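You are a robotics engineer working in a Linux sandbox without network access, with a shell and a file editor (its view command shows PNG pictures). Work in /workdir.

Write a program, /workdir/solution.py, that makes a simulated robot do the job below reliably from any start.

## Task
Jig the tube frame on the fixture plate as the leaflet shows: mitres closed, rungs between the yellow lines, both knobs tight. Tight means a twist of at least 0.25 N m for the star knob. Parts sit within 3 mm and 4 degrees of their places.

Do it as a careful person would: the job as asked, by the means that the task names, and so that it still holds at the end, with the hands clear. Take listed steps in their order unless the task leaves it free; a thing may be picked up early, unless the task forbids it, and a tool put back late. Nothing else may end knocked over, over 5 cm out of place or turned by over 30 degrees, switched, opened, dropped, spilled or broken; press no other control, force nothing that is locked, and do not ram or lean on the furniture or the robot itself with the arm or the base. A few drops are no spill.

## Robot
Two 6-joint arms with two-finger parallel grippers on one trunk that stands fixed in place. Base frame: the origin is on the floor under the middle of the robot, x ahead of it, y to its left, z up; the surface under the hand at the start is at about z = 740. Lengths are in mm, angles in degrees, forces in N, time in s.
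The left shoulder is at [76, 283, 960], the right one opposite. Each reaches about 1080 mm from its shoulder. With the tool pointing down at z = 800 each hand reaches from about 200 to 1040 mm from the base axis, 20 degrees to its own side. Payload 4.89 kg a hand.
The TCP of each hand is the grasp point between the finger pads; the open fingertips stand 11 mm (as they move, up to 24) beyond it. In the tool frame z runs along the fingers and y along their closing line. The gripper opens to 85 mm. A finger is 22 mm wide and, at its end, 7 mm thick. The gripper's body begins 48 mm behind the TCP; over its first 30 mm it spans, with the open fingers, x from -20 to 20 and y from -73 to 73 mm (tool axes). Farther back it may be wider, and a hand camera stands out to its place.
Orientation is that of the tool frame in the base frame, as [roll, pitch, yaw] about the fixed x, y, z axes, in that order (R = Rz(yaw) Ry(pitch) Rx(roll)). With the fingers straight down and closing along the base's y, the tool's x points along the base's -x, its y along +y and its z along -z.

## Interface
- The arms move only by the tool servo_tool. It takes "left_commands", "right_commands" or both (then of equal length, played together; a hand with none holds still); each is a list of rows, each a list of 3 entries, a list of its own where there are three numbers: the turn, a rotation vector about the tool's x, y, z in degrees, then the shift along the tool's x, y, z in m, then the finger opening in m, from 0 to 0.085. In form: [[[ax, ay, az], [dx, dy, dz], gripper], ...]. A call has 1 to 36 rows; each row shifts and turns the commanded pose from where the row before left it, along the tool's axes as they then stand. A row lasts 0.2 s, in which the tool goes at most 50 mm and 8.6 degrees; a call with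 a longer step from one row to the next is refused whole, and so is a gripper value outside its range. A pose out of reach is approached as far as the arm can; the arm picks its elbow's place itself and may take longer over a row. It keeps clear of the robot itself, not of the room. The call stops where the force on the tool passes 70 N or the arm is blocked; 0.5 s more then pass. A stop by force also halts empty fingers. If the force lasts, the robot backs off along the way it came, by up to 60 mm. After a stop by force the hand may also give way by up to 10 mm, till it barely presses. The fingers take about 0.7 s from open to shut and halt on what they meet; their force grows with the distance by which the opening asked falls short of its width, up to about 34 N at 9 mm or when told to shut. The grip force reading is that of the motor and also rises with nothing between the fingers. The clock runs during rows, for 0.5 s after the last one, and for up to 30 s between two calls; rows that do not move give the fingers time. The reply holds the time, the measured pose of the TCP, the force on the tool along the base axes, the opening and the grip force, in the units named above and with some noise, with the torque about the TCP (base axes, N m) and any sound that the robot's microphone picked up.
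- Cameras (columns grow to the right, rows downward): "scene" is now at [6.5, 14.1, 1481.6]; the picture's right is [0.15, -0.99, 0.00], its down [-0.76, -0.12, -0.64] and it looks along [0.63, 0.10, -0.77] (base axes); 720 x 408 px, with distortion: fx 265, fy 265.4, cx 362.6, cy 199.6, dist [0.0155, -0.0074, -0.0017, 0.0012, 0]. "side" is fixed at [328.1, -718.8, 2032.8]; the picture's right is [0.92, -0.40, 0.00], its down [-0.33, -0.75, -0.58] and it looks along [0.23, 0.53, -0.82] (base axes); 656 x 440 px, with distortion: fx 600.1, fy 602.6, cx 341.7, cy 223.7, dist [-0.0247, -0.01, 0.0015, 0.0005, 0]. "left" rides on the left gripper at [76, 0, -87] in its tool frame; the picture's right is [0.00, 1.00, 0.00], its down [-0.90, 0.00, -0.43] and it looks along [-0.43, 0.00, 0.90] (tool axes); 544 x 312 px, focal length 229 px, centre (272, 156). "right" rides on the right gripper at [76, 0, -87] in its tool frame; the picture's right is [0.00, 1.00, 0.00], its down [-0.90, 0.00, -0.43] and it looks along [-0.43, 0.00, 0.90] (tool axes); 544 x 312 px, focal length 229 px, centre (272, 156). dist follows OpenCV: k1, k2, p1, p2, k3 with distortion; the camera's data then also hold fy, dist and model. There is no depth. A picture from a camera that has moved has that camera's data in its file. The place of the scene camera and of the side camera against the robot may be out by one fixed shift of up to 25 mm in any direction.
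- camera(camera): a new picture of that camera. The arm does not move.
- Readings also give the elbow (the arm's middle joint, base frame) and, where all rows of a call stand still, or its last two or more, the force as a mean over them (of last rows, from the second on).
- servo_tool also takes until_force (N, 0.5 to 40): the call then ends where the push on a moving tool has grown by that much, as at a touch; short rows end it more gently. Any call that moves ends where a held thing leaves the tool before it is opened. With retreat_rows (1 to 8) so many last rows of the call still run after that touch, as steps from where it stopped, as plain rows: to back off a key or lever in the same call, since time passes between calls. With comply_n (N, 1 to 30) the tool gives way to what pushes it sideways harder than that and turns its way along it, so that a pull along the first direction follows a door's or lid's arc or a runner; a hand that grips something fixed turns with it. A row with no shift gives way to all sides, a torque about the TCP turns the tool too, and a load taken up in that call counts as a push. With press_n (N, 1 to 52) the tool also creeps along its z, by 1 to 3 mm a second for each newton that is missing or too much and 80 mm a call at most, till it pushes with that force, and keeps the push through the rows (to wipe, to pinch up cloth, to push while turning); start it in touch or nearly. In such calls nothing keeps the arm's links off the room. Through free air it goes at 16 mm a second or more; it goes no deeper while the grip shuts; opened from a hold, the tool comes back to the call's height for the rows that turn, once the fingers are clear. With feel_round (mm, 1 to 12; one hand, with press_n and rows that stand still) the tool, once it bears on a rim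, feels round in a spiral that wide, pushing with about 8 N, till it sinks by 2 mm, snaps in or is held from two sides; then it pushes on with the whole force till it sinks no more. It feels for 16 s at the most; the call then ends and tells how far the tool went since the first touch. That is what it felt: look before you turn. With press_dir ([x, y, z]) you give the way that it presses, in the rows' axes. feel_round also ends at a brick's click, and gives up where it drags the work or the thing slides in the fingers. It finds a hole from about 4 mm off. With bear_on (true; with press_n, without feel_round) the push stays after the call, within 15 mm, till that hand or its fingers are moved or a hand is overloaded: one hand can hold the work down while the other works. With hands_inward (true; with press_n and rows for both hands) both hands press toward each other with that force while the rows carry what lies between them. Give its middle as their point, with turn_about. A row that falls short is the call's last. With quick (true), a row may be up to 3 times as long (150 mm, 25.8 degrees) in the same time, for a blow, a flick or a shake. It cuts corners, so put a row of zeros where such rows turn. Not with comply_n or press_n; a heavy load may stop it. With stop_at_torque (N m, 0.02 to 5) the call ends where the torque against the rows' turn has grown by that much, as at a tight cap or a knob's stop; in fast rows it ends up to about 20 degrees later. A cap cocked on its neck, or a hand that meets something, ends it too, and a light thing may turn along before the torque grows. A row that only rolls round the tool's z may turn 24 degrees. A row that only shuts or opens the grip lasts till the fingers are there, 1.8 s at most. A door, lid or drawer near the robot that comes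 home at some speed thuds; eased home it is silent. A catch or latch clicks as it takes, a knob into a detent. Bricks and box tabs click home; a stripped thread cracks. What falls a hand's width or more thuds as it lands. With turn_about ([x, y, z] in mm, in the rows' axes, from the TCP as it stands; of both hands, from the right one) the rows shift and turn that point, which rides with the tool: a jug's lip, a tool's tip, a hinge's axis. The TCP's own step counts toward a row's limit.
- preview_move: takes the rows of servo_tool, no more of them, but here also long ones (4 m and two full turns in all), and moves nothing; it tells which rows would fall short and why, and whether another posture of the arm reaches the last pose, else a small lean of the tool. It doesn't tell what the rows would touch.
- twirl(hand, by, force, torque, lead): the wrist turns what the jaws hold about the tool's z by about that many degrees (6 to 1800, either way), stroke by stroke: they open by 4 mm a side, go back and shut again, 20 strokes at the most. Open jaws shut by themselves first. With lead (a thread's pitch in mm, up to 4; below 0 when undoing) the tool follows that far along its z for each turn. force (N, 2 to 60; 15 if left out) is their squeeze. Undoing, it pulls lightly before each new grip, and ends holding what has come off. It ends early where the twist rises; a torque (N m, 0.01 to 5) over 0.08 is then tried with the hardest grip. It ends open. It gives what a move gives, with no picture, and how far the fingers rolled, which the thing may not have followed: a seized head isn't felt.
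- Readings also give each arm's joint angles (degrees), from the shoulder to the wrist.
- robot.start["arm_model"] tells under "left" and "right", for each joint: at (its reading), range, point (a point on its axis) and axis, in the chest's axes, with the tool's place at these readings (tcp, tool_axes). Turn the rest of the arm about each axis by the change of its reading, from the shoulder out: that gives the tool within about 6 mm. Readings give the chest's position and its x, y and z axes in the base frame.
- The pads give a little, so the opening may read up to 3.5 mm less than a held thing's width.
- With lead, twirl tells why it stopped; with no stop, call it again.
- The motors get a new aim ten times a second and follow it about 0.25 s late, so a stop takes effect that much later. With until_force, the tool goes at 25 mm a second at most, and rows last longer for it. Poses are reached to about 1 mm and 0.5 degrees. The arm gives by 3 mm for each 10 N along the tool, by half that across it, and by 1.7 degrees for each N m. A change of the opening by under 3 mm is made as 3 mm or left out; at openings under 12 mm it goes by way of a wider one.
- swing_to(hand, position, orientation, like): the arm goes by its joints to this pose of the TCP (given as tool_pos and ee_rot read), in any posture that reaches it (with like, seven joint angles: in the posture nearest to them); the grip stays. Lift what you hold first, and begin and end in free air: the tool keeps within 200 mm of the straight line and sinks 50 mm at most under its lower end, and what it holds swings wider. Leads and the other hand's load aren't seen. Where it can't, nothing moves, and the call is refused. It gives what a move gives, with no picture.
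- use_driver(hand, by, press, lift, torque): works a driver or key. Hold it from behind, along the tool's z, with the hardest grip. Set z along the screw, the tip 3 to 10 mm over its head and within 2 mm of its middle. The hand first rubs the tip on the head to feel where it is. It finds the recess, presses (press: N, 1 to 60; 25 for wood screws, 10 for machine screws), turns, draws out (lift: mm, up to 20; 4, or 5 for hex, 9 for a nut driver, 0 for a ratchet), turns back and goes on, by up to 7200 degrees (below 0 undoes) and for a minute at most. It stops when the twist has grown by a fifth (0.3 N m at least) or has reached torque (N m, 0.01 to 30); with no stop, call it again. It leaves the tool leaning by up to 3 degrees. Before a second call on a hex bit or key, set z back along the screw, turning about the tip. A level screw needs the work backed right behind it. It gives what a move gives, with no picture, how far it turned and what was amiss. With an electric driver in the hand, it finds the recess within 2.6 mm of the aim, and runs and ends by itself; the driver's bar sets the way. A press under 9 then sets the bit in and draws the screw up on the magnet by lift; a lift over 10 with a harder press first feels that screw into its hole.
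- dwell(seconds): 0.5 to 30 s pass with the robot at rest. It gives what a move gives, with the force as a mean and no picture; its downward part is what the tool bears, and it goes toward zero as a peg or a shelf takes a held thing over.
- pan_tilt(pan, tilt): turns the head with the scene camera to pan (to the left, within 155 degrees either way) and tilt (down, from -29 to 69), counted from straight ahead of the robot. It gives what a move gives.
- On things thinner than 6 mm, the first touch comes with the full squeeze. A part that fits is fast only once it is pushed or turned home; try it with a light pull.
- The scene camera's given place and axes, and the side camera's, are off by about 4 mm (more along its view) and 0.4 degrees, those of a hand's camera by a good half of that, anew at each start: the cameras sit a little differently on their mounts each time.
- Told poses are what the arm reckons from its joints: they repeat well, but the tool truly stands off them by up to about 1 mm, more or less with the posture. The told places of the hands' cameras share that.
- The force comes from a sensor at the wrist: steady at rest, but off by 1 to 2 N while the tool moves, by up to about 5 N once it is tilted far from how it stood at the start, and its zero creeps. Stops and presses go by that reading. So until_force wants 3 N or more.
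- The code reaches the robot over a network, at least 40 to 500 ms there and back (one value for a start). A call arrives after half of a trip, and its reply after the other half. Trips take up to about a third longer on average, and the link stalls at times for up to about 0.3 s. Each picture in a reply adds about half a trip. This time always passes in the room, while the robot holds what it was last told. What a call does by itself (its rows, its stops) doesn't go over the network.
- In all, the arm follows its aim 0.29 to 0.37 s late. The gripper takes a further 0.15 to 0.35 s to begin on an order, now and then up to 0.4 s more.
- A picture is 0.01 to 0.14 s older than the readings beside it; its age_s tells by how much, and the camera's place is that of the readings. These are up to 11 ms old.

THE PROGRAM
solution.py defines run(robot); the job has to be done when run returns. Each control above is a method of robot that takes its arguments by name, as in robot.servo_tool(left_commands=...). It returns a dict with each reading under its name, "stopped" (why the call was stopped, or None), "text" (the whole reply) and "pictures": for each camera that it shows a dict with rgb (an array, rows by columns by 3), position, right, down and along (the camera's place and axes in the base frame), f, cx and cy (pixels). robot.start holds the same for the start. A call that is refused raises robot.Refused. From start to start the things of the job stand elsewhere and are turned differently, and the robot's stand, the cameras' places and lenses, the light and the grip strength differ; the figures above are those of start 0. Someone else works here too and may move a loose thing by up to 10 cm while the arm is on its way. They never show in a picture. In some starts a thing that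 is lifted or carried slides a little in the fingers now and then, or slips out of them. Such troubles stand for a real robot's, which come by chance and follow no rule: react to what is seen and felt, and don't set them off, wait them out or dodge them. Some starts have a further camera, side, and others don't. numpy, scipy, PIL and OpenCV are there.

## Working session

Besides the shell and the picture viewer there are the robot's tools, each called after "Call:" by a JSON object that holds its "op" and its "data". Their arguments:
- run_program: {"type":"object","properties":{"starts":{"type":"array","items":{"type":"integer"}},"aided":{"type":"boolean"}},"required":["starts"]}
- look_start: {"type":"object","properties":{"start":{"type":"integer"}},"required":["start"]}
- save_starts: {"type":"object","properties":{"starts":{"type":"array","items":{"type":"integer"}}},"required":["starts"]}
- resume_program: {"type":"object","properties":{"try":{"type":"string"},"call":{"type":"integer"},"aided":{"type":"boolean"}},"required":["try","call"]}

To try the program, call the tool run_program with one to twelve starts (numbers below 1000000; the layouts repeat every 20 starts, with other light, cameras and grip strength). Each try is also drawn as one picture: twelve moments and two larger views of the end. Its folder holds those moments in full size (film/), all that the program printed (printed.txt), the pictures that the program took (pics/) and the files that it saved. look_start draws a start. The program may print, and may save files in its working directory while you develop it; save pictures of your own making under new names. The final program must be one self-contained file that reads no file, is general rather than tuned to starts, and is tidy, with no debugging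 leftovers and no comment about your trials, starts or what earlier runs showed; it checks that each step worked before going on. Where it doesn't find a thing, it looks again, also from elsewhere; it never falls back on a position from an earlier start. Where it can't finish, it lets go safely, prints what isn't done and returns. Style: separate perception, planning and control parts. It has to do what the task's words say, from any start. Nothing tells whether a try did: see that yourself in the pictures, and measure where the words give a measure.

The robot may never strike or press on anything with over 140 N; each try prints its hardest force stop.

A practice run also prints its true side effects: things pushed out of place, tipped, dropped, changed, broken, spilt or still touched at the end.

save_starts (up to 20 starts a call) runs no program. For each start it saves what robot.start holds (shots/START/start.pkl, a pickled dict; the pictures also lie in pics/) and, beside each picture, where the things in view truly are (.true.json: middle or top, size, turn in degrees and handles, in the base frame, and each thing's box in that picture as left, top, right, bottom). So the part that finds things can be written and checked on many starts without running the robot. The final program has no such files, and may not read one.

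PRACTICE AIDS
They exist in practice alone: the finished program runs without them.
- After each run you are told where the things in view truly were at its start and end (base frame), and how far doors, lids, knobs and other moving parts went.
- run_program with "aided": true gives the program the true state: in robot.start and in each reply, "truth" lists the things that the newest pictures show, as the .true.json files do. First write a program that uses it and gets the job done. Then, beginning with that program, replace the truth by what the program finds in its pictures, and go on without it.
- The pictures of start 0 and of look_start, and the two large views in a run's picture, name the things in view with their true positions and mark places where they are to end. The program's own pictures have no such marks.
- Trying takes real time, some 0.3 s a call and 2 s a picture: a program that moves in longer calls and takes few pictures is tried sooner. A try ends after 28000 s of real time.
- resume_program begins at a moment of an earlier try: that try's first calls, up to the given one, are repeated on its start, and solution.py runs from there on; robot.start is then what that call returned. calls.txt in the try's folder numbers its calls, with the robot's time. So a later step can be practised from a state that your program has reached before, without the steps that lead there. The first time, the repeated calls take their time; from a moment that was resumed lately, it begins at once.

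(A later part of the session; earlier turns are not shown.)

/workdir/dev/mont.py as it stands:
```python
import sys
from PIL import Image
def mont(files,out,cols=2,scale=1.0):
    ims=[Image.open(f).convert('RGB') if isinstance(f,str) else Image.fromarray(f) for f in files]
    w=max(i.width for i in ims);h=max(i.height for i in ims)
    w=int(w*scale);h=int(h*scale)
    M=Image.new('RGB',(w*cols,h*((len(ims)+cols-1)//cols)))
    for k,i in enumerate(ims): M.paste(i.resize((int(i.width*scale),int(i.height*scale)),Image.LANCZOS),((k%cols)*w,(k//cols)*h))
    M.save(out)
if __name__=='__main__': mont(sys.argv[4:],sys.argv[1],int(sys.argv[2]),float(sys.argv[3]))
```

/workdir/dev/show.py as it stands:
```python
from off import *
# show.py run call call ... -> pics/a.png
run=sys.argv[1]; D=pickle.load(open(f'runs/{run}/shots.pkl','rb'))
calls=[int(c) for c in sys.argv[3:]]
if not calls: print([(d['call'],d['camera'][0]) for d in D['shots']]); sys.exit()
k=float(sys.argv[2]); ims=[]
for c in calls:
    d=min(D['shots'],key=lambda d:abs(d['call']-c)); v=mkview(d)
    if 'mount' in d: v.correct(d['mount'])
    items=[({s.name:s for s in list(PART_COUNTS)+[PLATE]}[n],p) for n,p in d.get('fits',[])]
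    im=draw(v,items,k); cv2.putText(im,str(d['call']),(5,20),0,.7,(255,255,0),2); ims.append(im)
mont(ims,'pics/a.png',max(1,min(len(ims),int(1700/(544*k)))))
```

```bash
cd /workdir && python3 dev/show.py 011_start2 1 | cut -c1-600; python3 dev/show.py 011_start3 1 | cut -c700-; python3 dev/show.py 011_start2 1.5 89 93; cp pics/a.png pics/b.png;  python3 dev/show.py 011_start3 1.5 243 248 250 262 80 274; python3 dev/mont.py pics/c.png 1 1 pics/b.png; python3 - <<'E'
from PIL import Image
a=Image.open('/workdir/pics/a.png'); b=Image.open('/workdir/pics/b.png')
m=Image.new('RGB',(a.width,a.height+b.height)); m.paste(b,(0,0)); m.paste(a,(0,b.height)); m.save('/workdir/pics/a.png')
E
```

```text
[(3, 's'), (5, 'r'), (7, 'r'), (9, 'r'), (11, 'r'), (13, 'r'), (15, 'r'), (17, 'r'), (19, 'r'), (21, 'r'), (24, 'l'), (26, 'l'), (28, 'l'), (30, 'l'), (32, 'l'), (34, 'l'), (36, 'l'), (38, 'l'), (40, 'l'), (43, 'r'), (47, 'r'), (49, 'r'), (57, 'r'), (59, 'r'), (63, 'r'), (65, 'r'), (71, 'r'), (74, 'l'), (78, 'l'), (80, 'l'), (87, 'l'), (89, 'l'), (91, 'l'), (93, 'l'), (97, 'l'), (99, 'l'), (107, 'l'), (109, 'l'), (113, 'l'), (115, 'l'), (123, 'l'), (125, 'l'), (129, 'l'), (131, 'l'), (140, 'l'), (142, 'l'), (146, 'l'), (148, 'l'), (157, 'l'), (159, 'l'), (163, 'l'), (169, 'l'), (173, 'l'), (17
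7, 'l'), (225, 'l'), (227, 'l'), (231, 'l'), (233, 'l'), (241, 'l'), (244, 'r'), (248, 'r'), (250, 'r'), (258, 'r'), (260, 'r'), (268, 'r'), (270, 'r'), (274, 'r')]
```

View /workdir/pics/a.png

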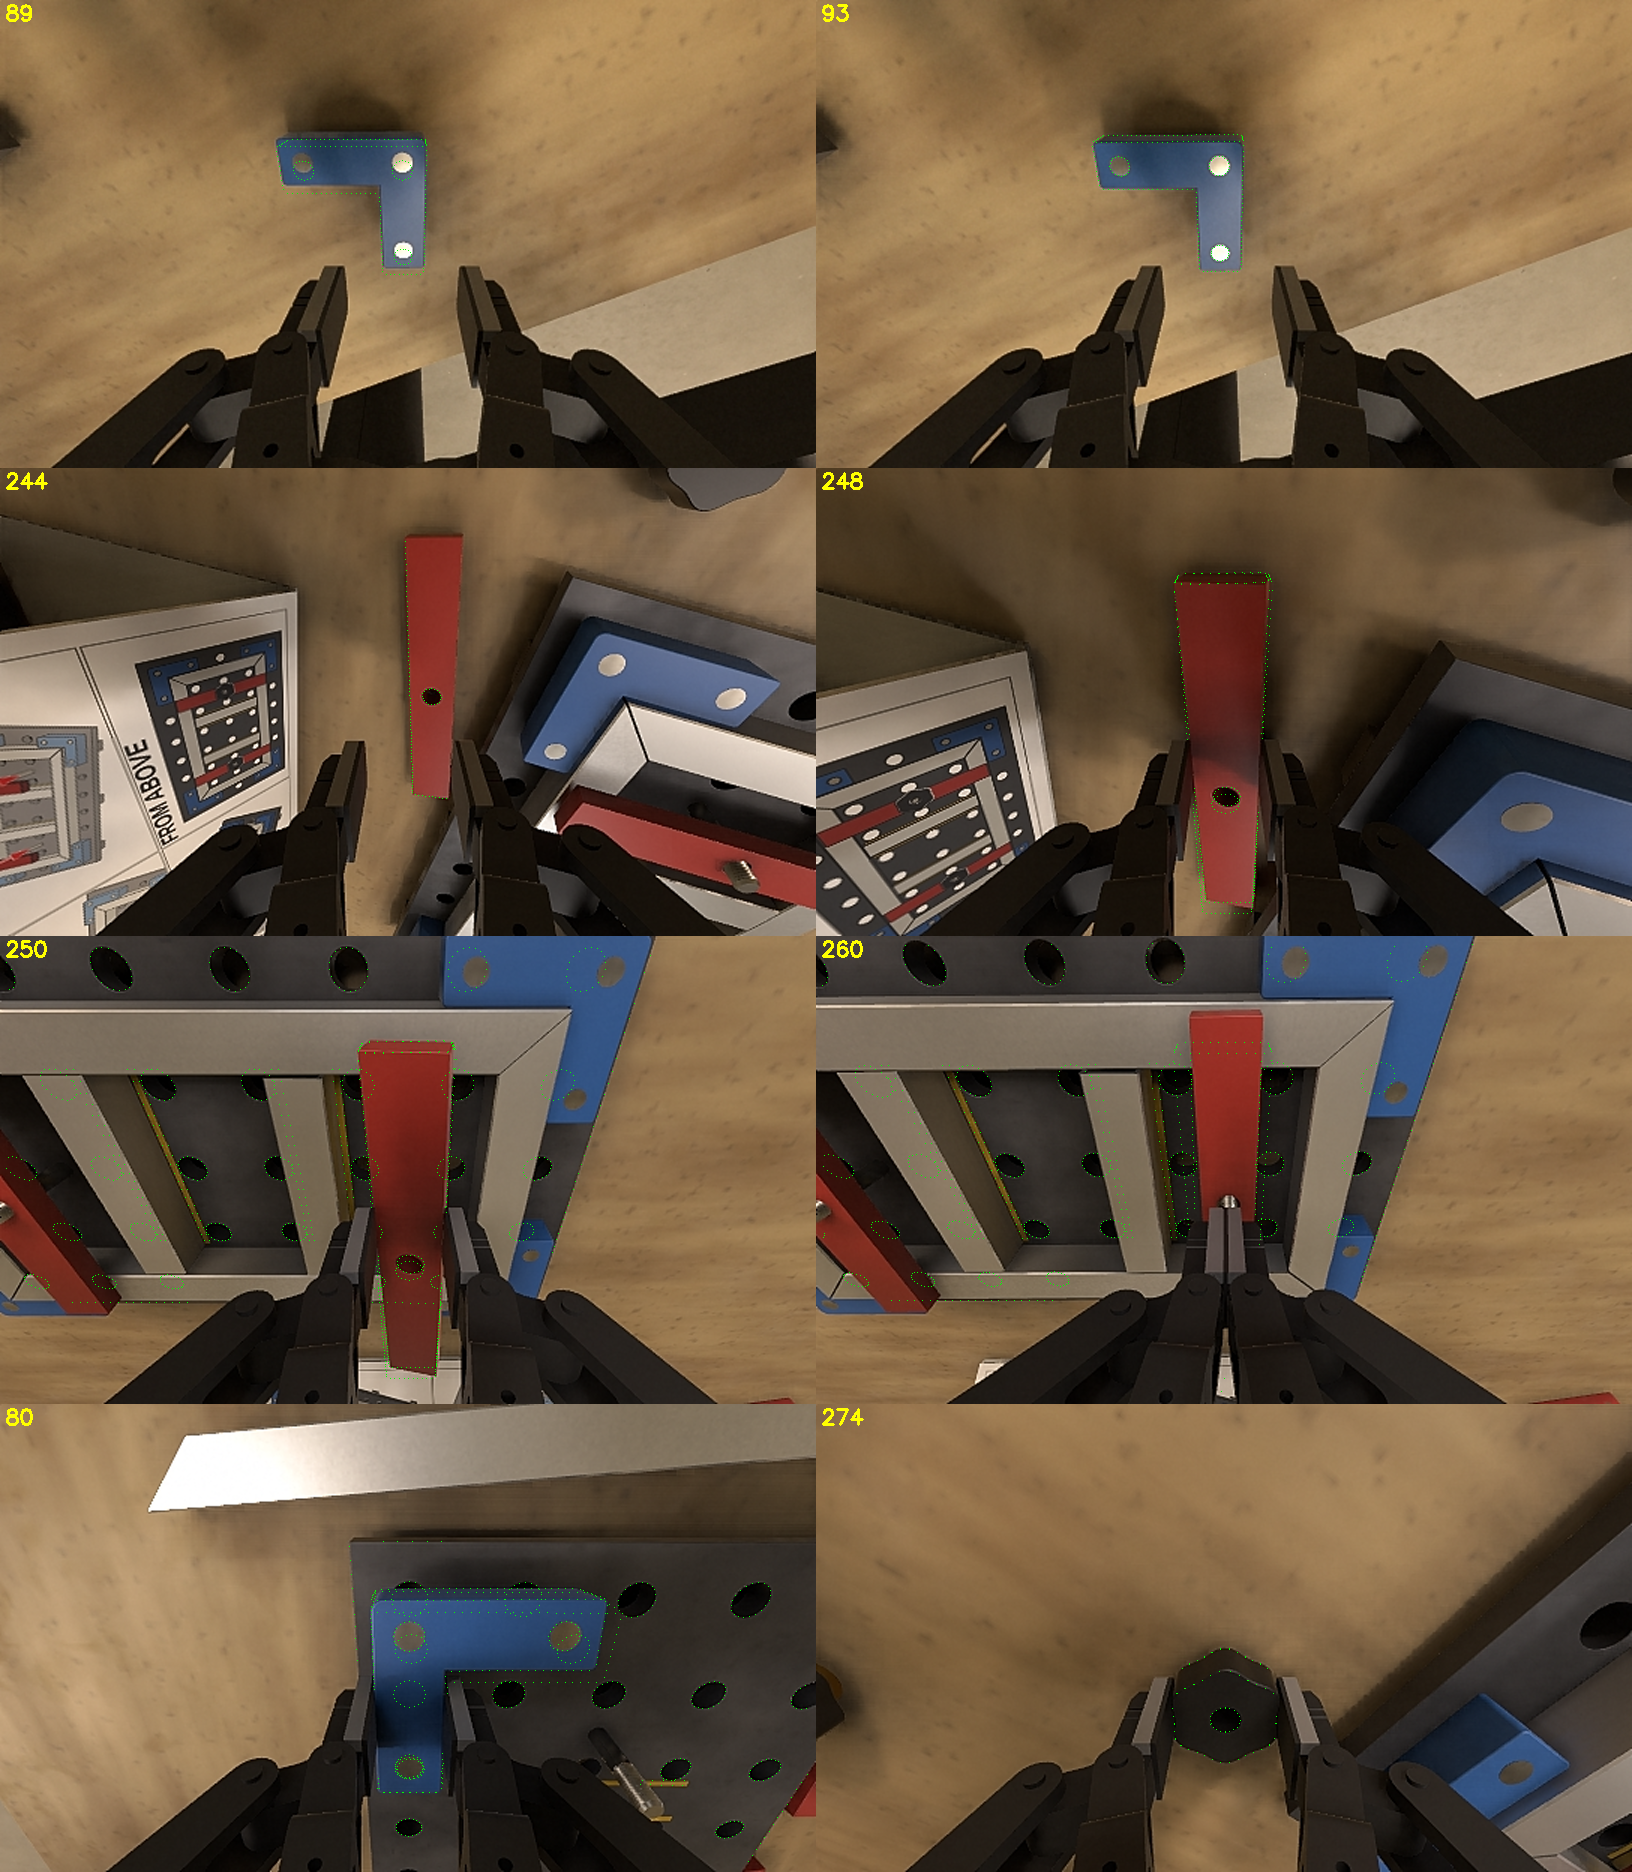

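```bash
cd /workdir && wc -l src/*.py && cat build.sh && cat src/1_geometry.py
```

```text
  277 src/1_geometry.py
  322 src/2_perception.py
  284 src/3_planning.py
   87 src/4_control.py
  203 src/5_job.py
 1173 total
#!/bin/bash
# ./build.sh dev [extra] | ./build.sh final
cd /workdir
if [ "$1" = final ]; then cat src/[1-9]*.py | grep -v '# DBG$' > solution.py; else cat src/[1-9]*.py $2 dev/rec.py > solution.py; fi
python3 -m py_compile solution.py && wc -l solution.py
"""Jig the tube frame on the fixture plate, in the order of the leaflet.

Corner stops, long tubes, short tubes, rungs, clamp bars, star knobs. Every part
is located with a hand camera before it is gripped, measured in the fingers
against the plate's holes before it is lowered, and inspected after release.
Poses are 4 x 4 matrices in the base frame; lengths are mm, angles degrees.
"""
from collections import namedtuple
from functools import cached_property, lru_cache
from itertools import product

import cv2
import numpy as np
from scipy.ndimage import map_coordinates
from scipy.optimize import least_squares
from scipy.spatial import ConvexHull
from scipy.spatial.transform import Rotation

# =============================================================================
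# Geometry: poses, solids and the shapes of the things
# =============================================================================

X, Y, Z = np.eye(3)
TABLE_Z = 740.0
HANDS = ("right", "left")
SIDE = {"left": 1, "right": -1}


def unit(vector):
    return vector / np.linalg.norm(vector)


def shift(x=0.0, y=0.0, z=0.0):
    pose = np.eye(4)
    pose[:3, 3] = x, y, z
    return pose


def turn(axis, degrees):
    pose = np.eye(4)
    pose[:3, :3] = cv2.Rodrigues(np.radians(degrees) * np.asarray(axis, float))[0]
    return pose


def flat_pose(x, y, z, yaw):
    return shift(x, y, z) @ turn(Z, yaw)


def twist_pose(twist):
    """The pose with shift twist[:3] and rotation vector twist[3:]."""
    return shift(*twist[:3]) @ turn(twist[3:], 1.0)


def pose_twist(pose):
    return np.r_[pose[:3, 3], Rotation.from_matrix(pose[:3, :3]).as_rotvec(degrees=True)]


def inverse(pose):
    result = np.eye(4)
    result[:3, :3] = pose[:3, :3].T
    result[:3, 3] = -pose[:3, 3] @ pose[:3, :3]
    return result


def apply(pose, points):
    return np.asarray(points, float) @ pose[:3, :3].T + pose[:3, 3]


def yaw_of(pose):
    return np.degrees(np.arctan2(pose[1, 0], pose[0, 0]))


def tilt_of(pose):
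    return np.degrees(np.arccos(np.clip(pose[2, 2], -1, 1)))


def raised(pose, height):
    return shift(z=height) @ pose


def rectangle(half_x, half_y):
    return np.array([(-half_x, -half_y), (half_x, -half_y), (half_x, half_y), (-half_x, half_y)], float)


def circle(x, y, radius, count):
    angle = np.arange(count) * 2 * np.pi / count
    return np.c_[x + radius * np.cos(angle), y + radius * np.sin(angle)]


def prism(outline, low, high):
    return np.array([(x, y, z) for x, y in outline for z in (low, high)], float)


class Solids:
    """A union of convex solids, each given by its planes (normal, offset)."""

    def __init__(self, blocks=()):
        self.blocks = list(blocks)

    @classmethod
    def around(cls, *corner_sets):
        return cls(np.unique(ConvexHull(corners).equations.round(6), axis=0) for corners in corner_sets)

    def __add__(self, other):
        return Solids(self.blocks + other.blocks)

    def moved(self, pose):
        back = inverse(pose)
        return Solids(block @ back for block in self.blocks)

    def grown(self, margin):
        return Solids(block - (0, 0, 0, margin) for block in self.blocks)

    def _heights(self, points):
        planes = np.vstack(self.blocks)
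        firsts = np.cumsum([0] + [len(block) for block in self.blocks[:-1]])
        return np.atleast_2d(points) @ planes[:, :3].T + planes[:, 3], firsts

    def distance(self, points):
        """A lower bound of each point's distance; negative inside."""
        if not self.blocks:
            return np.full(len(points), np.inf)
        heights, firsts = self._heights(points)
        return np.maximum.reduceat(heights, firsts, axis=1).min(axis=1)

    def hide(self, eye, points):
        """Which points lie behind or in a solid, as seen from the eye."""
        if not self.blocks or not len(points):
            return np.zeros(len(points), bool)
        near, firsts = self._heights(eye)
        far, _ = self._heights(points)
        crossing = near / np.where(near == far, 1e-9, near - far)
        enter = np.where(near > 0, np.where(far > 0, 2.0, crossing), 0.0)
        leave = np.where((near <= 0) & (far > 0), crossing, 1.0)
        return (np.maximum.reduceat(enter, firsts, axis=1) < np.minimum.reduceat(leave, firsts, axis=1)).any(axis=1)


def surface_points(corners, spacing):
    """Points spread over the surface of the corners' convex hull."""
    points = []
    for triangle in corners[ConvexHull(corners).simplices]:
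        count = int(np.linalg.norm(triangle - np.roll(triangle, 1, 0), axis=1).max() / spacing) + 1
        weights = [(i, j, count - i - j) for i in range(count + 1) for j in range(count + 1 - i)]
        points.append(np.array(weights) @ triangle / count)
    points = np.vstack(points)
    keep = np.unique(np.round(points / spacing), axis=0, return_index=True)[1]
    return np.vstack([corners, points[keep]])


class Shape:
    """An upright prism with its top face at z = 0, and the edges that a camera can see of it.

    Each edge sample has a point, a tangent and the normals of the two faces that
    meet there. Marks (holes, pin heads, painted lines) are edges within a face.
    """

    def __init__(self, name, tone, outline, depth, convex=None, extras=(), rings=(), lines=(),
                 spacing=2.5, turns=1, smooth=False):
        self.name, self.tone, self.depth, self.turns = name, tone, depth, turns
        self.outline = np.array(outline, float)
        self.pieces = [prism(piece, -depth, 0) for piece in convex or [outline]] + list(extras)
        self.solids = Solids.around(*self.pieces)
        self.corners = np.vstack(self.pieces)
        self.height = -self.corners[:, 2].min()
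        self.middle = (self.corners.min(axis=0) + self.corners.max(axis=0)) / 2
        self.radius = np.linalg.norm(self.corners - self.middle, axis=1).max()
        samples = self._body_edges(spacing, smooth) + self._marks(rings, lines, spacing)
        self.points, self.tangents, self.face_a, self.face_b, self.edge_ids = map(np.array, zip(*samples))
        self.is_mark = self.edge_ids < 0

    @cached_property
    def skin(self):
        return np.vstack([surface_points(piece, 6.0) for piece in self.pieces])

    @staticmethod
    def _along(start, end, spacing):
        length = np.linalg.norm(end - start)
        inset = min(2.0 / length, 0.5)
        count = max(1, int(round((length - 4) / min(spacing, length / 8))) + 1) if inset < 0.5 else 1
        return [(start + t * (end - start), (end - start) / length) for t in np.linspace(inset, 1 - inset, count)]

    def _body_edges(self, spacing, smooth):
        top = np.c_[self.outline, np.zeros(len(self.outline))]
        sides = [unit(np.cross(end - start, Z)) for start, end in zip(top, np.roll(top, -1, 0))]
        low, samples = -self.depth * Z, []
        for i, (start, end) in enumerate(zip(top, np.roll(top, -1, 0))):
            edges = [(start, end, Z, sides[i]), (start + low, end + low, -Z, sides[i])]
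            if not smooth:
                edges.append((start, start + low, sides[i - 1], sides[i]))
            for k, (a, b, face_a, face_b) in enumerate(edges):
                number = 3 * (i // 6 if smooth else i) + k
                samples += [(p, t, face_a, face_b, number) for p, t in self._along(a, b, spacing)]
        return samples

    def _marks(self, rings, lines, spacing):
        samples = []
        for x, y, radius in rings:
            for px, py in circle(0, 0, 1, 20):
                point = np.array([x + radius * px, y + radius * py, 0])
                samples.append((point, np.array([-py, px, 0]), Z, Z, -1))
        for start, end in lines:
            samples += [(p, t, Z, Z, -2) for p, t in self._along(np.array(start), np.array(end), spacing)]
        return samples


def mitred_tube(name, length):
    half = length / 2
    return Shape(name, "steel", [(25 - half, -12.5), (half - 25, -12.5), (half, 12.5), (-half, 12.5)], 25)


STOP_PINS = ((0, 0), (50, 0), (0, 50))
STUDS = ((0, -100), (0, 100))
STUD_HEIGHT = 47.0
RUNG_Y = 50.0
STAR = circle(0, 0, 1, 36) * (18.4 + 1.13 * np.cos(np.arange(36) * np.pi / 3))[:, None]

STOP = Shape("corner stop", "blue", [(-12, -12), (62, -12), (62, 12), (12, 12), (12, 62), (-12, 62)], 20,
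             convex=[rectangle(37, 12) + (25, 0), rectangle(12, 37) + (0, 25)],
             extras=[prism(circle(x, y, 7.5, 8), -31, -20) for x, y in STOP_PINS],
             rings=[(x, y, 5) for x, y in STOP_PINS])
LONG = mitred_tube("long tube", 324.5)
SHORT = mitred_tube("short tube", 174.4)
RUNG = Shape("rung", "steel", rectangle(62.25, 12.5), 25, turns=2)
BAR = Shape("clamp bar", "red", rectangle(85, 13), 12, rings=[(0, 0, 5.5)], turns=2)
KNOB = Shape("star knob", "black", STAR, 16, convex=[STAR[::6]], extras=[prism(circle(0, 0, 10, 8), -26, -16)],
             rings=[(0, 0, 5.1)], turns=6, smooth=True)
PLATE = Shape("fixture plate", "plate", rectangle(125, 200), 12, spacing=6.0, turns=2,
              extras=[prism(rectangle(115, 190), -22, -12)],
              rings=[(x, y, 8) for x in range(-100, 101, 50) for y in range(-175, 176, 50)],
              lines=[((-60, side * RUNG_Y + offset, 0), (60, side * RUNG_Y + offset, 0))
                     for side in (-1, 1) for offset in (-16.5, -13.1, 13.1, 16.5)])
STUD_SOLIDS = Solids.around(*[prism(circle(x, y, 5.4, 8), 0, STUD_HEIGHT) for x, y in STUDS])
LEAFLET_SOLID = Solids.around(np.array([(x, y, z) for x, z in ((0, 0), (130, 267), (193, 0)) for y in (-211, 211)]))
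PART_COUNTS = {STOP: 4, LONG: 2, SHORT: 2, RUNG: 2, BAR: 2, KNOB: 2}

HAND_DOWN = np.diag([-1.0, 1.0, -1.0, 1.0])
CAMERA_IN_TOOL = np.array([76.0, 0.0, -87.0])


def tip_reach(opening):
    """How far the fingertips stand beyond the TCP at this opening."""
    return np.sqrt(57.0 ** 2 - (opening / 2 - 4.9) ** 2) - 32.4


def finger_pieces(opening):
    pad, tip = opening / 2, tip_reach(opening)
    profiles = (
        (11.0, [(pad, tip), (pad + 7.5, tip), (pad + 10, tip - 12), (pad + 10, tip - 38), (pad, tip - 38)]),
        (14.0, [(pad + 2, tip - 35), (pad + 21, tip - 34), (pad + 31, tip - 42), (68, -72), (66, -90), (14, -90)]),
        (20.0, [(pad + 1, tip - 40), (pad + 15, tip - 40), (21, -85), (6, -85)]))
    return [np.array([(x, side * y, z) for y, z in profile for x in (-half, half)])
            for side in (-1, 1) for half, profile in profiles]


@lru_cache(maxsize=None)
def finger_solids(opening):
    return Solids.around(*finger_pieces(opening))


@lru_cache(maxsize=None)
def hand_skin(opening):
    """Points on the fingers, the gripper's body, the camera and the wrist, in the tool frame."""
    body = [prism(circle(0, 0, 44, 10), -290, -62), prism(rectangle(82, 25) + (19, 0), -125, -68)]
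    return np.vstack([surface_points(piece, 5.0) for piece in finger_pieces(opening)]
                     + [surface_points(piece, 14.0) for piece in body])


def hand_pose(point, yaw, pitch=0.0, roll=0.0):
    """A tool pose with the camera looking toward yaw; pitch swings the fingers that way."""
    return shift(*point) @ turn(Z, yaw) @ turn(Y, -pitch) @ turn(X, roll) @ HAND_DOWN


def camera_pose(point, yaw, pitch=0.0):
    """The tool pose that puts the hand's camera at this point."""
    return hand_pose(point, yaw, pitch) @ shift(*-CAMERA_IN_TOOL)
```

```bash
cd /workdir && cat src/2_perception.py
```

```text
# =============================================================================
# Perception: pictures, finding things in them and measuring their poses
# =============================================================================

Fit = namedtuple("Fit", "pose support weakest seen")
Matches = namedtuple("Matches", "points normals pixels offsets edge_ids searched")

ON_SURFACE = (30, 30, 0.05, 0.02, 0.02, 20)
UNCONSTRAINED = (30, 30, 15, 15, 15, 20)
STEADY_IN_FINGERS = (1.5, 0.4, 0.7, 0.4, 1, 0.4)
SLID_IN_FINGERS = (8, 0.4, 5, 0.5, 6, 0.5)
ARM_ERROR = (0.8, 0.8, 0.8, 0.08, 0.08, 0.08)


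def ramp(values, zero, one):
    return np.clip((values - zero) / (one - zero), 0, 1)


class View:
    """One picture with its camera, and maps of how much each pixel looks like each material."""

    def __init__(self, picture, tool=None, opening=85.0, wood=None):
        axes = np.stack([picture[name] for name in ("right", "down", "along")], axis=1)
        self.told_pose = shift(*picture["position"])
        self.told_pose[:3, :3] = Rotation.from_matrix(axes).as_matrix()
        self.told_focal = np.array([picture["f"], picture.get("fy", picture["f"])], float)
        self.centre = np.array([picture["cx"], picture["cy"]]) - 0.5
        self.distortion = picture.get("dist")
        self.rgb, self.tool = np.asarray(picture["rgb"]), tool
        self.fingers = Solids() if tool is None else finger_solids(round(opening)).moved(tool)
        self.wood = self._wood_colour(wood)
        self.correct(np.zeros(7))

    def correct(self, mount):
        """Apply the camera's calibration: a twist of its mount and a change of focal length."""
        self.pose = self.told_pose @ twist_pose(mount[:6])
        self.focal = self.told_focal + mount[6]
        self.eye = self.pose[:3, 3]

    def project(self, points):
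        local = (points - self.eye) @ self.pose[:3, :3]
        plane = local[:, :2] / np.maximum(local[:, 2:], 1.0)
        if self.distortion is not None:
            k1, k2, p1, p2, k3 = self.distortion
            x, y = np.clip(plane, -2, 2).T
            r2 = x * x + y * y
            scale = 1 + r2 * (k1 + r2 * (k2 + r2 * k3))
            plane = np.c_[x * scale + 2 * p1 * x * y + p2 * (r2 + 2 * x * x),
                          y * scale + p1 * (r2 + 2 * y * y) + 2 * p2 * x * y]
        return plane * self.focal + self.centre

    def shows(self, points, border=4):
        pixels = self.project(points)
        limit = np.array(self.rgb.shape[1::-1]) - 1 - border
        ahead = (points - self.eye) @ self.pose[:3, 2] > 20
        return ahead & (pixels >= border).all(axis=1) & (pixels <= limit).all(axis=1)

    def sample(self, image, pixels):
        where = [pixels[..., 1], pixels[..., 0]]
        if image.ndim == 2:
            return map_coordinates(image, where, order=1, mode="nearest")
        return np.stack([map_coordinates(image[..., c], where, order=1, mode="nearest") for c in range(3)], -1)

    @cached_property
    def colour(self):
        return cv2.GaussianBlur(self.rgb.astype(np.float32), (0, 0), 0.6)

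    @cached_property
    def paleness(self):
        """High on bare steel, lower on wood, paint and the plate."""
        red, blue = self.colour[..., 0], self.colour[..., 2]
        return np.minimum(red, blue) - 0.25 * red

    @cached_property
    def _logs(self):
        """Warmth (red over blue), redness (red over green) and brightness, as logarithms."""
        red, green, blue = np.moveaxis(np.log(cv2.GaussianBlur(self.rgb.astype(np.float32), (0, 0), 0.9) + 6), 2, 0)
        return np.stack([red - blue, red - green, (red + green + blue) / 3], -1)

    def _wood_colour(self, known):
        warmth, redness, brightness = np.moveaxis(self._logs, 2, 0)
        wood = (warmth > 0.35) & (warmth < 1.2) & (redness > 0.1) & (redness < 0.5) & (brightness > 4.0)
        if known is not None:
            wood &= np.abs(warmth - known[0]) < 0.15
        if wood.mean() < 0.1:
            return np.array([0.6, 0.22, 4.7]) if known is None else known
        return np.median(self._logs[wood], axis=0)

    @cached_property
    def tones(self):
        warmth, redness, brightness = np.moveaxis(self._logs - self.wood.astype(np.float32), 2, 0)
        blue = ramp(warmth, -0.6, -1.0)
        grey = ramp(warmth, -0.08, -0.26) * (1 - blue)
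        nearby = cv2.medianBlur(np.uint8(np.clip(brightness[::4, ::4] * 60 + 160, 0, 255)), 31)
        contrast = brightness - (cv2.resize(nearby, brightness.shape[::-1]).astype(np.float32) - 160) / 60
        return {"blue": blue,
                "red": ramp(redness, 0.25, 0.7),
                "steel": grey * ramp(brightness, -0.6, -0.3),
                "plate": grey * ramp(brightness, 0.25, -0.15),
                "paper": grey * ramp(brightness, 0.1, 0.35),
                "black": ramp(np.minimum(contrast, brightness + 0.2), -0.35, -0.8) * ramp(redness, 0.4, 0.2) * (1 - blue),
                "wood": ramp(np.abs(warmth - 0.05), 0.3, 0.15) * ramp(brightness, -0.9, -0.6)}


def edge_choice(view, shape, pose, coarse):
    """The edge samples to look for, and for each the direction that leads out of the part."""
    eye = apply(inverse(pose), view.eye)
    rays = eye - shape.points
    rays /= np.linalg.norm(rays, axis=1, keepdims=True)
    facing_a, facing_b = (shape.face_a * rays).sum(1), (shape.face_b * rays).sum(1)
    up_a, up_b = shape.face_a @ pose[2, :3] > 0.8, shape.face_b @ pose[2, :3] > 0.8
    on_top = (up_a != up_b) & (np.where(up_a, facing_a, facing_b) > 0.1)
    sideways = np.where(up_a[:, None], shape.face_b, shape.face_a)
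    if shape.tone == "steel":
        return on_top, sideways
    silhouette = facing_a * facing_b < 0
    if coarse:
        return silhouette, shape.face_a + shape.face_b
    pixels_deep = shape.depth * view.focal[0] / np.linalg.norm(eye - shape.points, axis=1)
    front = np.maximum(facing_a, facing_b)
    distinct = np.where(silhouette, front, np.minimum(facing_a, facing_b)) * pixels_deep > 3
    return distinct | (shape.is_mark & (facing_a > 0.25)), shape.face_a + shape.face_b


def match_edges(view, shape, pose, others, reach, coarse):
    """Search across each visible edge sample, up to reach pixels, for the edge in the picture."""
    chosen, outward = edge_choice(view, shape, pose, coarse)
    points = apply(pose, shape.points)
    chosen = chosen & view.shows(points)
    blockers = shape.solids.grown(-0.4).moved(pose) + others + view.fingers.grown(1.0)
    chosen[chosen] = ~blockers.hide(view.eye, points[chosen])
    points, outward = points[chosen], outward[chosen] @ pose[:3, :3].T
    pixels = view.project(points)
    along = view.project(points + 0.1 * shape.tangents[chosen] @ pose[:3, :3].T) - pixels
    along /= np.linalg.norm(along, axis=1, keepdims=True) + 1e-12
    normals = along[:, ::-1] * (1, -1)
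    normals *= np.where(((view.project(points + 0.1 * outward) - pixels) * normals).sum(1) < 0, -1, 1)[:, None]
    steps = np.arange(-reach - 1, reach + 1.01, 0.5)
    grid = (pixels[:, None, None] + steps[:, None, None] * normals[:, None, None]
            + np.array([-1, 0, 1])[:, None] * along[:, None, None])
    if coarse:
        profile = view.sample(view.tones[shape.tone], grid).mean(axis=2)
        slope, least = profile[:, :-2] - profile[:, 2:], 0.06
    elif shape.tone == "steel":
        profile = view.sample(view.paleness, grid).mean(axis=2)
        slope, least = profile[:, :-2] - profile[:, 2:], 2.0
    else:
        profile = view.sample(view.colour, grid).mean(axis=2)
        slope, least = np.linalg.norm(profile[:, :-2] - profile[:, 2:], axis=2), 4.0
    steps = steps[2:-2]
    before, here, after = slope[:, :-2], slope[:, 1:-1], slope[:, 2:]
    strength = np.where((here >= before) & (here >= after) & (here > least), here, 0)
    best = np.argmax(strength * np.exp(-0.8 * (steps / reach) ** 2), axis=1)
    row = np.arange(len(best))
    found = strength[row, best] > 0
    before, here, after = before[row, best], here[row, best], after[row, best]
    offsets = steps[best] + 0.25 * (before - after) / np.minimum(before - 2 * here + after, -1e-6)
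    return Matches(shape.points[chosen][found], normals[found], (pixels + offsets[:, None] * normals)[found],
                   offsets[found], shape.edge_ids[chosen][found], shape.edge_ids[chosen])


def solve_pose(pose, prior, frame, spread, views, matches, scale):
    """Robust Gauss-Newton steps on the edge distances; spread weighs twists in frame from the prior pose."""
    stiffness = 1 / np.array(spread, float) ** 2
    for _ in range(3):
        hessian = np.diag(stiffness)
        gradient = stiffness * pose_twist(inverse(frame) @ pose @ inverse(prior) @ frame)
        for view, match in zip(views, matches):
            points = apply(pose, match.points)
            errors = ((view.project(points) - match.pixels) * match.normals).sum(1)
            local = (points - view.eye) @ view.pose[:3, :3]
            pull = match.normals * view.focal / local[:, 2:]
            pull = np.c_[pull, -(pull * local[:, :2]).sum(1) / local[:, 2]] @ view.pose[:3, :3].T @ frame[:3, :3]
            rows = np.c_[pull, np.radians(np.cross(apply(inverse(frame), points), pull))]
            weights = 1 / (1 + (errors / scale) ** 2)
            hessian += rows.T @ (rows * weights[:, None])
            gradient += rows.T @ (errors * weights)
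        pose = frame @ twist_pose(-np.linalg.solve(hessian, gradient)) @ inverse(frame) @ pose
    return pose


def fit_shape(shape, pose, views, others, spread, frame=None, coarse=(), fine=(2.5, 2, 2)):
    """Refine a pose on the edges in the views: first on the material's outline, then on fine edges."""
    frame = shift(*apply(pose, shape.middle)) if frame is None else frame
    prior = pose
    for reach, is_coarse in [(r, True) for r in coarse] + [(r, False) for r in fine]:
        matches = [match_edges(view, shape, pose, others, reach, is_coarse) for view in views]
        pose = solve_pose(pose, prior, frame, spread, views, matches, max(0.5, reach / 4))
    matches = [match_edges(view, shape, pose, others, 2, False) for view in views]
    searched = np.concatenate([match.searched for match in matches])
    hits = np.concatenate([match.edge_ids[np.abs(match.offsets) < 1.0] for match in matches])
    shares = [(hits == number).sum() / (searched == number).sum() for number in np.unique(searched)
              if (searched == number).sum() >= 4]
    return Fit(pose, float(np.mean(shares or [0])), min(shares or [0]), len(searched))


class TopMap:
    """The views' evidence for one material, projected onto a level plane."""

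    def __init__(self, views, tone, height, centre, reach, hidden=Solids(), cell=2.0):
        self.cell, self.origin = cell, np.asarray(centre[:2], float) - reach
        count = int(2 * reach / cell) + 1
        grid = np.mgrid[:count, :count][::-1].reshape(2, -1).T * cell + self.origin
        points = np.c_[grid, np.full(len(grid), height)]
        rough = points.reshape(count, count, 3)[::3, ::3]
        total, weight = np.zeros(len(grid)), np.zeros(len(grid))
        for view in views:
            covered = (hidden + view.fingers.grown(2.0)).hide(view.eye, rough.reshape(-1, 3)).reshape(rough.shape[:2])
            covered = np.kron(covered, np.ones((3, 3), bool))[:count, :count].ravel()
            seen = view.shows(points) & ~covered
            share = (300 / np.linalg.norm(points[seen] - view.eye, axis=1)) ** 4
            total[seen] += share * view.sample(view.tones[tone], view.project(points[seen]))
            weight[seen] += share
        self.seen = (weight > 0).reshape(count, count)
        self.value = (total / np.maximum(weight, 1e-12)).reshape(count, count).astype(np.float32)

    def _pixels(self, polygon, origin):
        return [np.int32(np.round((polygon - origin) / self.cell * 16))]

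    def erase(self, polygon):
        cv2.fillPoly(self.value, self._pixels(polygon, self.origin), 0, shift=4)

    def mean(self, polygon):
        mask = cv2.fillPoly(np.zeros(self.value.shape, np.uint8), self._pixels(polygon, self.origin), 1, shift=4)
        return float(self.value[mask > 0].mean()) if mask.any() else 0.0

    def peaks(self, polygon, yaws, count, least, surround=None, ring=8.0):
        """The best (score, x, y, yaw) for a polygon that is full of the material, with none around it."""
        rows, columns = np.nonzero(self.value > 0.3)
        if not len(rows):
            return []
        half = int((np.linalg.norm(polygon if surround is None else surround, axis=1).max() + ring) / self.cell) + 2
        top, left = max(rows.min() - 15, 0), max(columns.min() - 15, 0)
        value = self.value[top:rows.max() + 16, left:columns.max() + 16]
        best, best_yaw = np.zeros_like(value), np.zeros_like(value)
        blank, origin = np.zeros((2 * half + 1,) * 2, np.uint8), -half * self.cell
        disc = cv2.getStructuringElement(cv2.MORPH_ELLIPSE, (2 * int(ring / self.cell) + 1,) * 2)
        for yaw in yaws:
            spin = turn(Z, yaw)[:2, :2].T
            inside = cv2.fillPoly(blank.copy(), self._pixels(polygon @ spin, origin), 1, shift=4)
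            outer = (cv2.dilate(inside, disc) if surround is None
                     else cv2.fillPoly(inside.copy(), self._pixels(surround @ spin, origin), 1, shift=4))
            kernel = inside / inside.sum() - (outer - inside) / (outer - inside).sum()
            score = cv2.filter2D(value, -1, kernel.astype(np.float32), borderType=cv2.BORDER_CONSTANT)
            best_yaw[score > best] = yaw
            best = np.maximum(best, score)
        rows, columns = np.nonzero((best == cv2.dilate(best, np.ones((9, 9)))) & (best > least))
        found = [(float(best[r, c]), *(self.origin + self.cell * np.array([c + left, r + top])), float(best_yaw[r, c]))
                 for r, c in zip(rows, columns)]
        return sorted(found, reverse=True)[:count]


def footprint(shape, pose):
    return apply(pose, np.c_[shape.outline, np.zeros(len(shape.outline))])[:, :2]


def find_upright(shape, views, surface, centre, reach, others, count):
    """Up to count things of this shape that stand on the surface within reach of the centre."""
    height = surface + shape.height
    top = TopMap(views, shape.tone, height, centre, reach + shape.radius, others.grown(0.5))
    yaws = np.arange(0, 360 / shape.turns, np.clip(np.degrees(5 / shape.radius), 2, 10))
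    middle, fits = shape.middle[:2], []
    for _, x, y, yaw in top.peaks(shape.outline - middle, yaws, count + 4, 0.22):
        pose = flat_pose(x, y, height, yaw) @ shift(*-middle)
        if top.mean(footprint(shape, pose)) < 0.4:
            continue
        fit = fit_shape(shape, pose, views, others, ON_SURFACE, coarse=(8, 5, 3))
        if fit.support > 0.6 and fit.seen > 30 and top.mean(footprint(shape, fit.pose)) > 0.45:
            fits.append(fit)
            top.erase(footprint(shape, fit.pose))
    return sorted(fits, key=lambda fit: -fit.support)[:count]


def guess_plate(views, centre, reach):
    """The plate's rough pose from its dark rectangle, or None."""
    top = TopMap(views, "plate", TABLE_Z + PLATE.height, centre, reach, cell=5.0)
    peaks = top.peaks(PLATE.outline, np.arange(-90, 90, 2), 1, 0.35, ring=20)
    return flat_pose(*peaks[0][1:3], TABLE_Z + PLATE.height, peaks[0][3]) if peaks else None


def register_plate(view, plate, others, spread=ARM_ERROR, fine=(3, 2, 2)):
    """The plate's pose as this one picture has it."""
    return fit_shape(PLATE, plate, [view], others + STUD_SOLIDS.grown(1.0).moved(plate), spread, view.pose, fine=fine)


def calibrate(views, plate):
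    """A hand camera's mount and the plate's pose, from pictures of the plate at several hand turns."""
    studs = STUD_SOLIDS.grown(1.0).moved(plate)
    seen = [register_plate(view, plate, Solids(), (4, 4, 4, 0.5, 0.5, 0.5), (8, 5, 3, 2)).pose for view in views]
    matches = [match_edges(view, PLATE, pose, studs, 2, False) for view, pose in zip(views, seen)]

    def errors(values):
        pose = plate @ flat_pose(*values[7:])
        distances = []
        for view, match in zip(views, matches):
            view.correct(values[:7])
            distances.append(((view.project(apply(pose, match.points)) - match.pixels) * match.normals).sum(1))
        distances = np.concatenate(distances)
        distances /= (1 + (distances / 0.6) ** 2) ** 0.25
        return np.r_[distances, values / (3, 3, 3, 0.4, 0.4, 0.4, 0.7, 30, 30, 0.5, 10)]

    values = least_squares(errors, np.zeros(11), x_scale="jac").x
    spread = np.median(np.abs(errors(values)))
    return values[:7], plate @ flat_pose(*values[7:]), spread


def find_leaflet(views, plate):
    """The pose of the middle of the leaflet's foot, its x pointing away from the plate; or None."""
    top = TopMap(views, "paper", TABLE_Z + 2, apply(plate, (280, 0, 0)), 420, PLATE.solids.moved(plate), cell=3.0)
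    yaws = yaw_of(plate) + np.arange(-25, 25.1, 1.0)
    peaks = top.peaks(rectangle(5, 210) + (5, 0), yaws, 1, 0.3, surround=rectangle(12, 225) - (2, 0))
    return flat_pose(*peaks[0][1:3], TABLE_Z, peaks[0][3]) if peaks else None




def fit_held(shape, in_hand, view):
    """The held part's pose in this picture; it may have slid or swung between the pads."""
    pose, pads = view.tool @ in_hand, view.tool @ shift(z=14)
    steady = fit_shape(shape, pose, [view], Solids(), STEADY_IN_FINGERS, pads, fine=(3, 2, 2))
    slid = fit_shape(shape, pose, [view], Solids(), SLID_IN_FINGERS, pads, coarse=(14, 8, 4), fine=(3, 2, 2))
    return slid if slid.support > steady.support + 0.08 else steady
```

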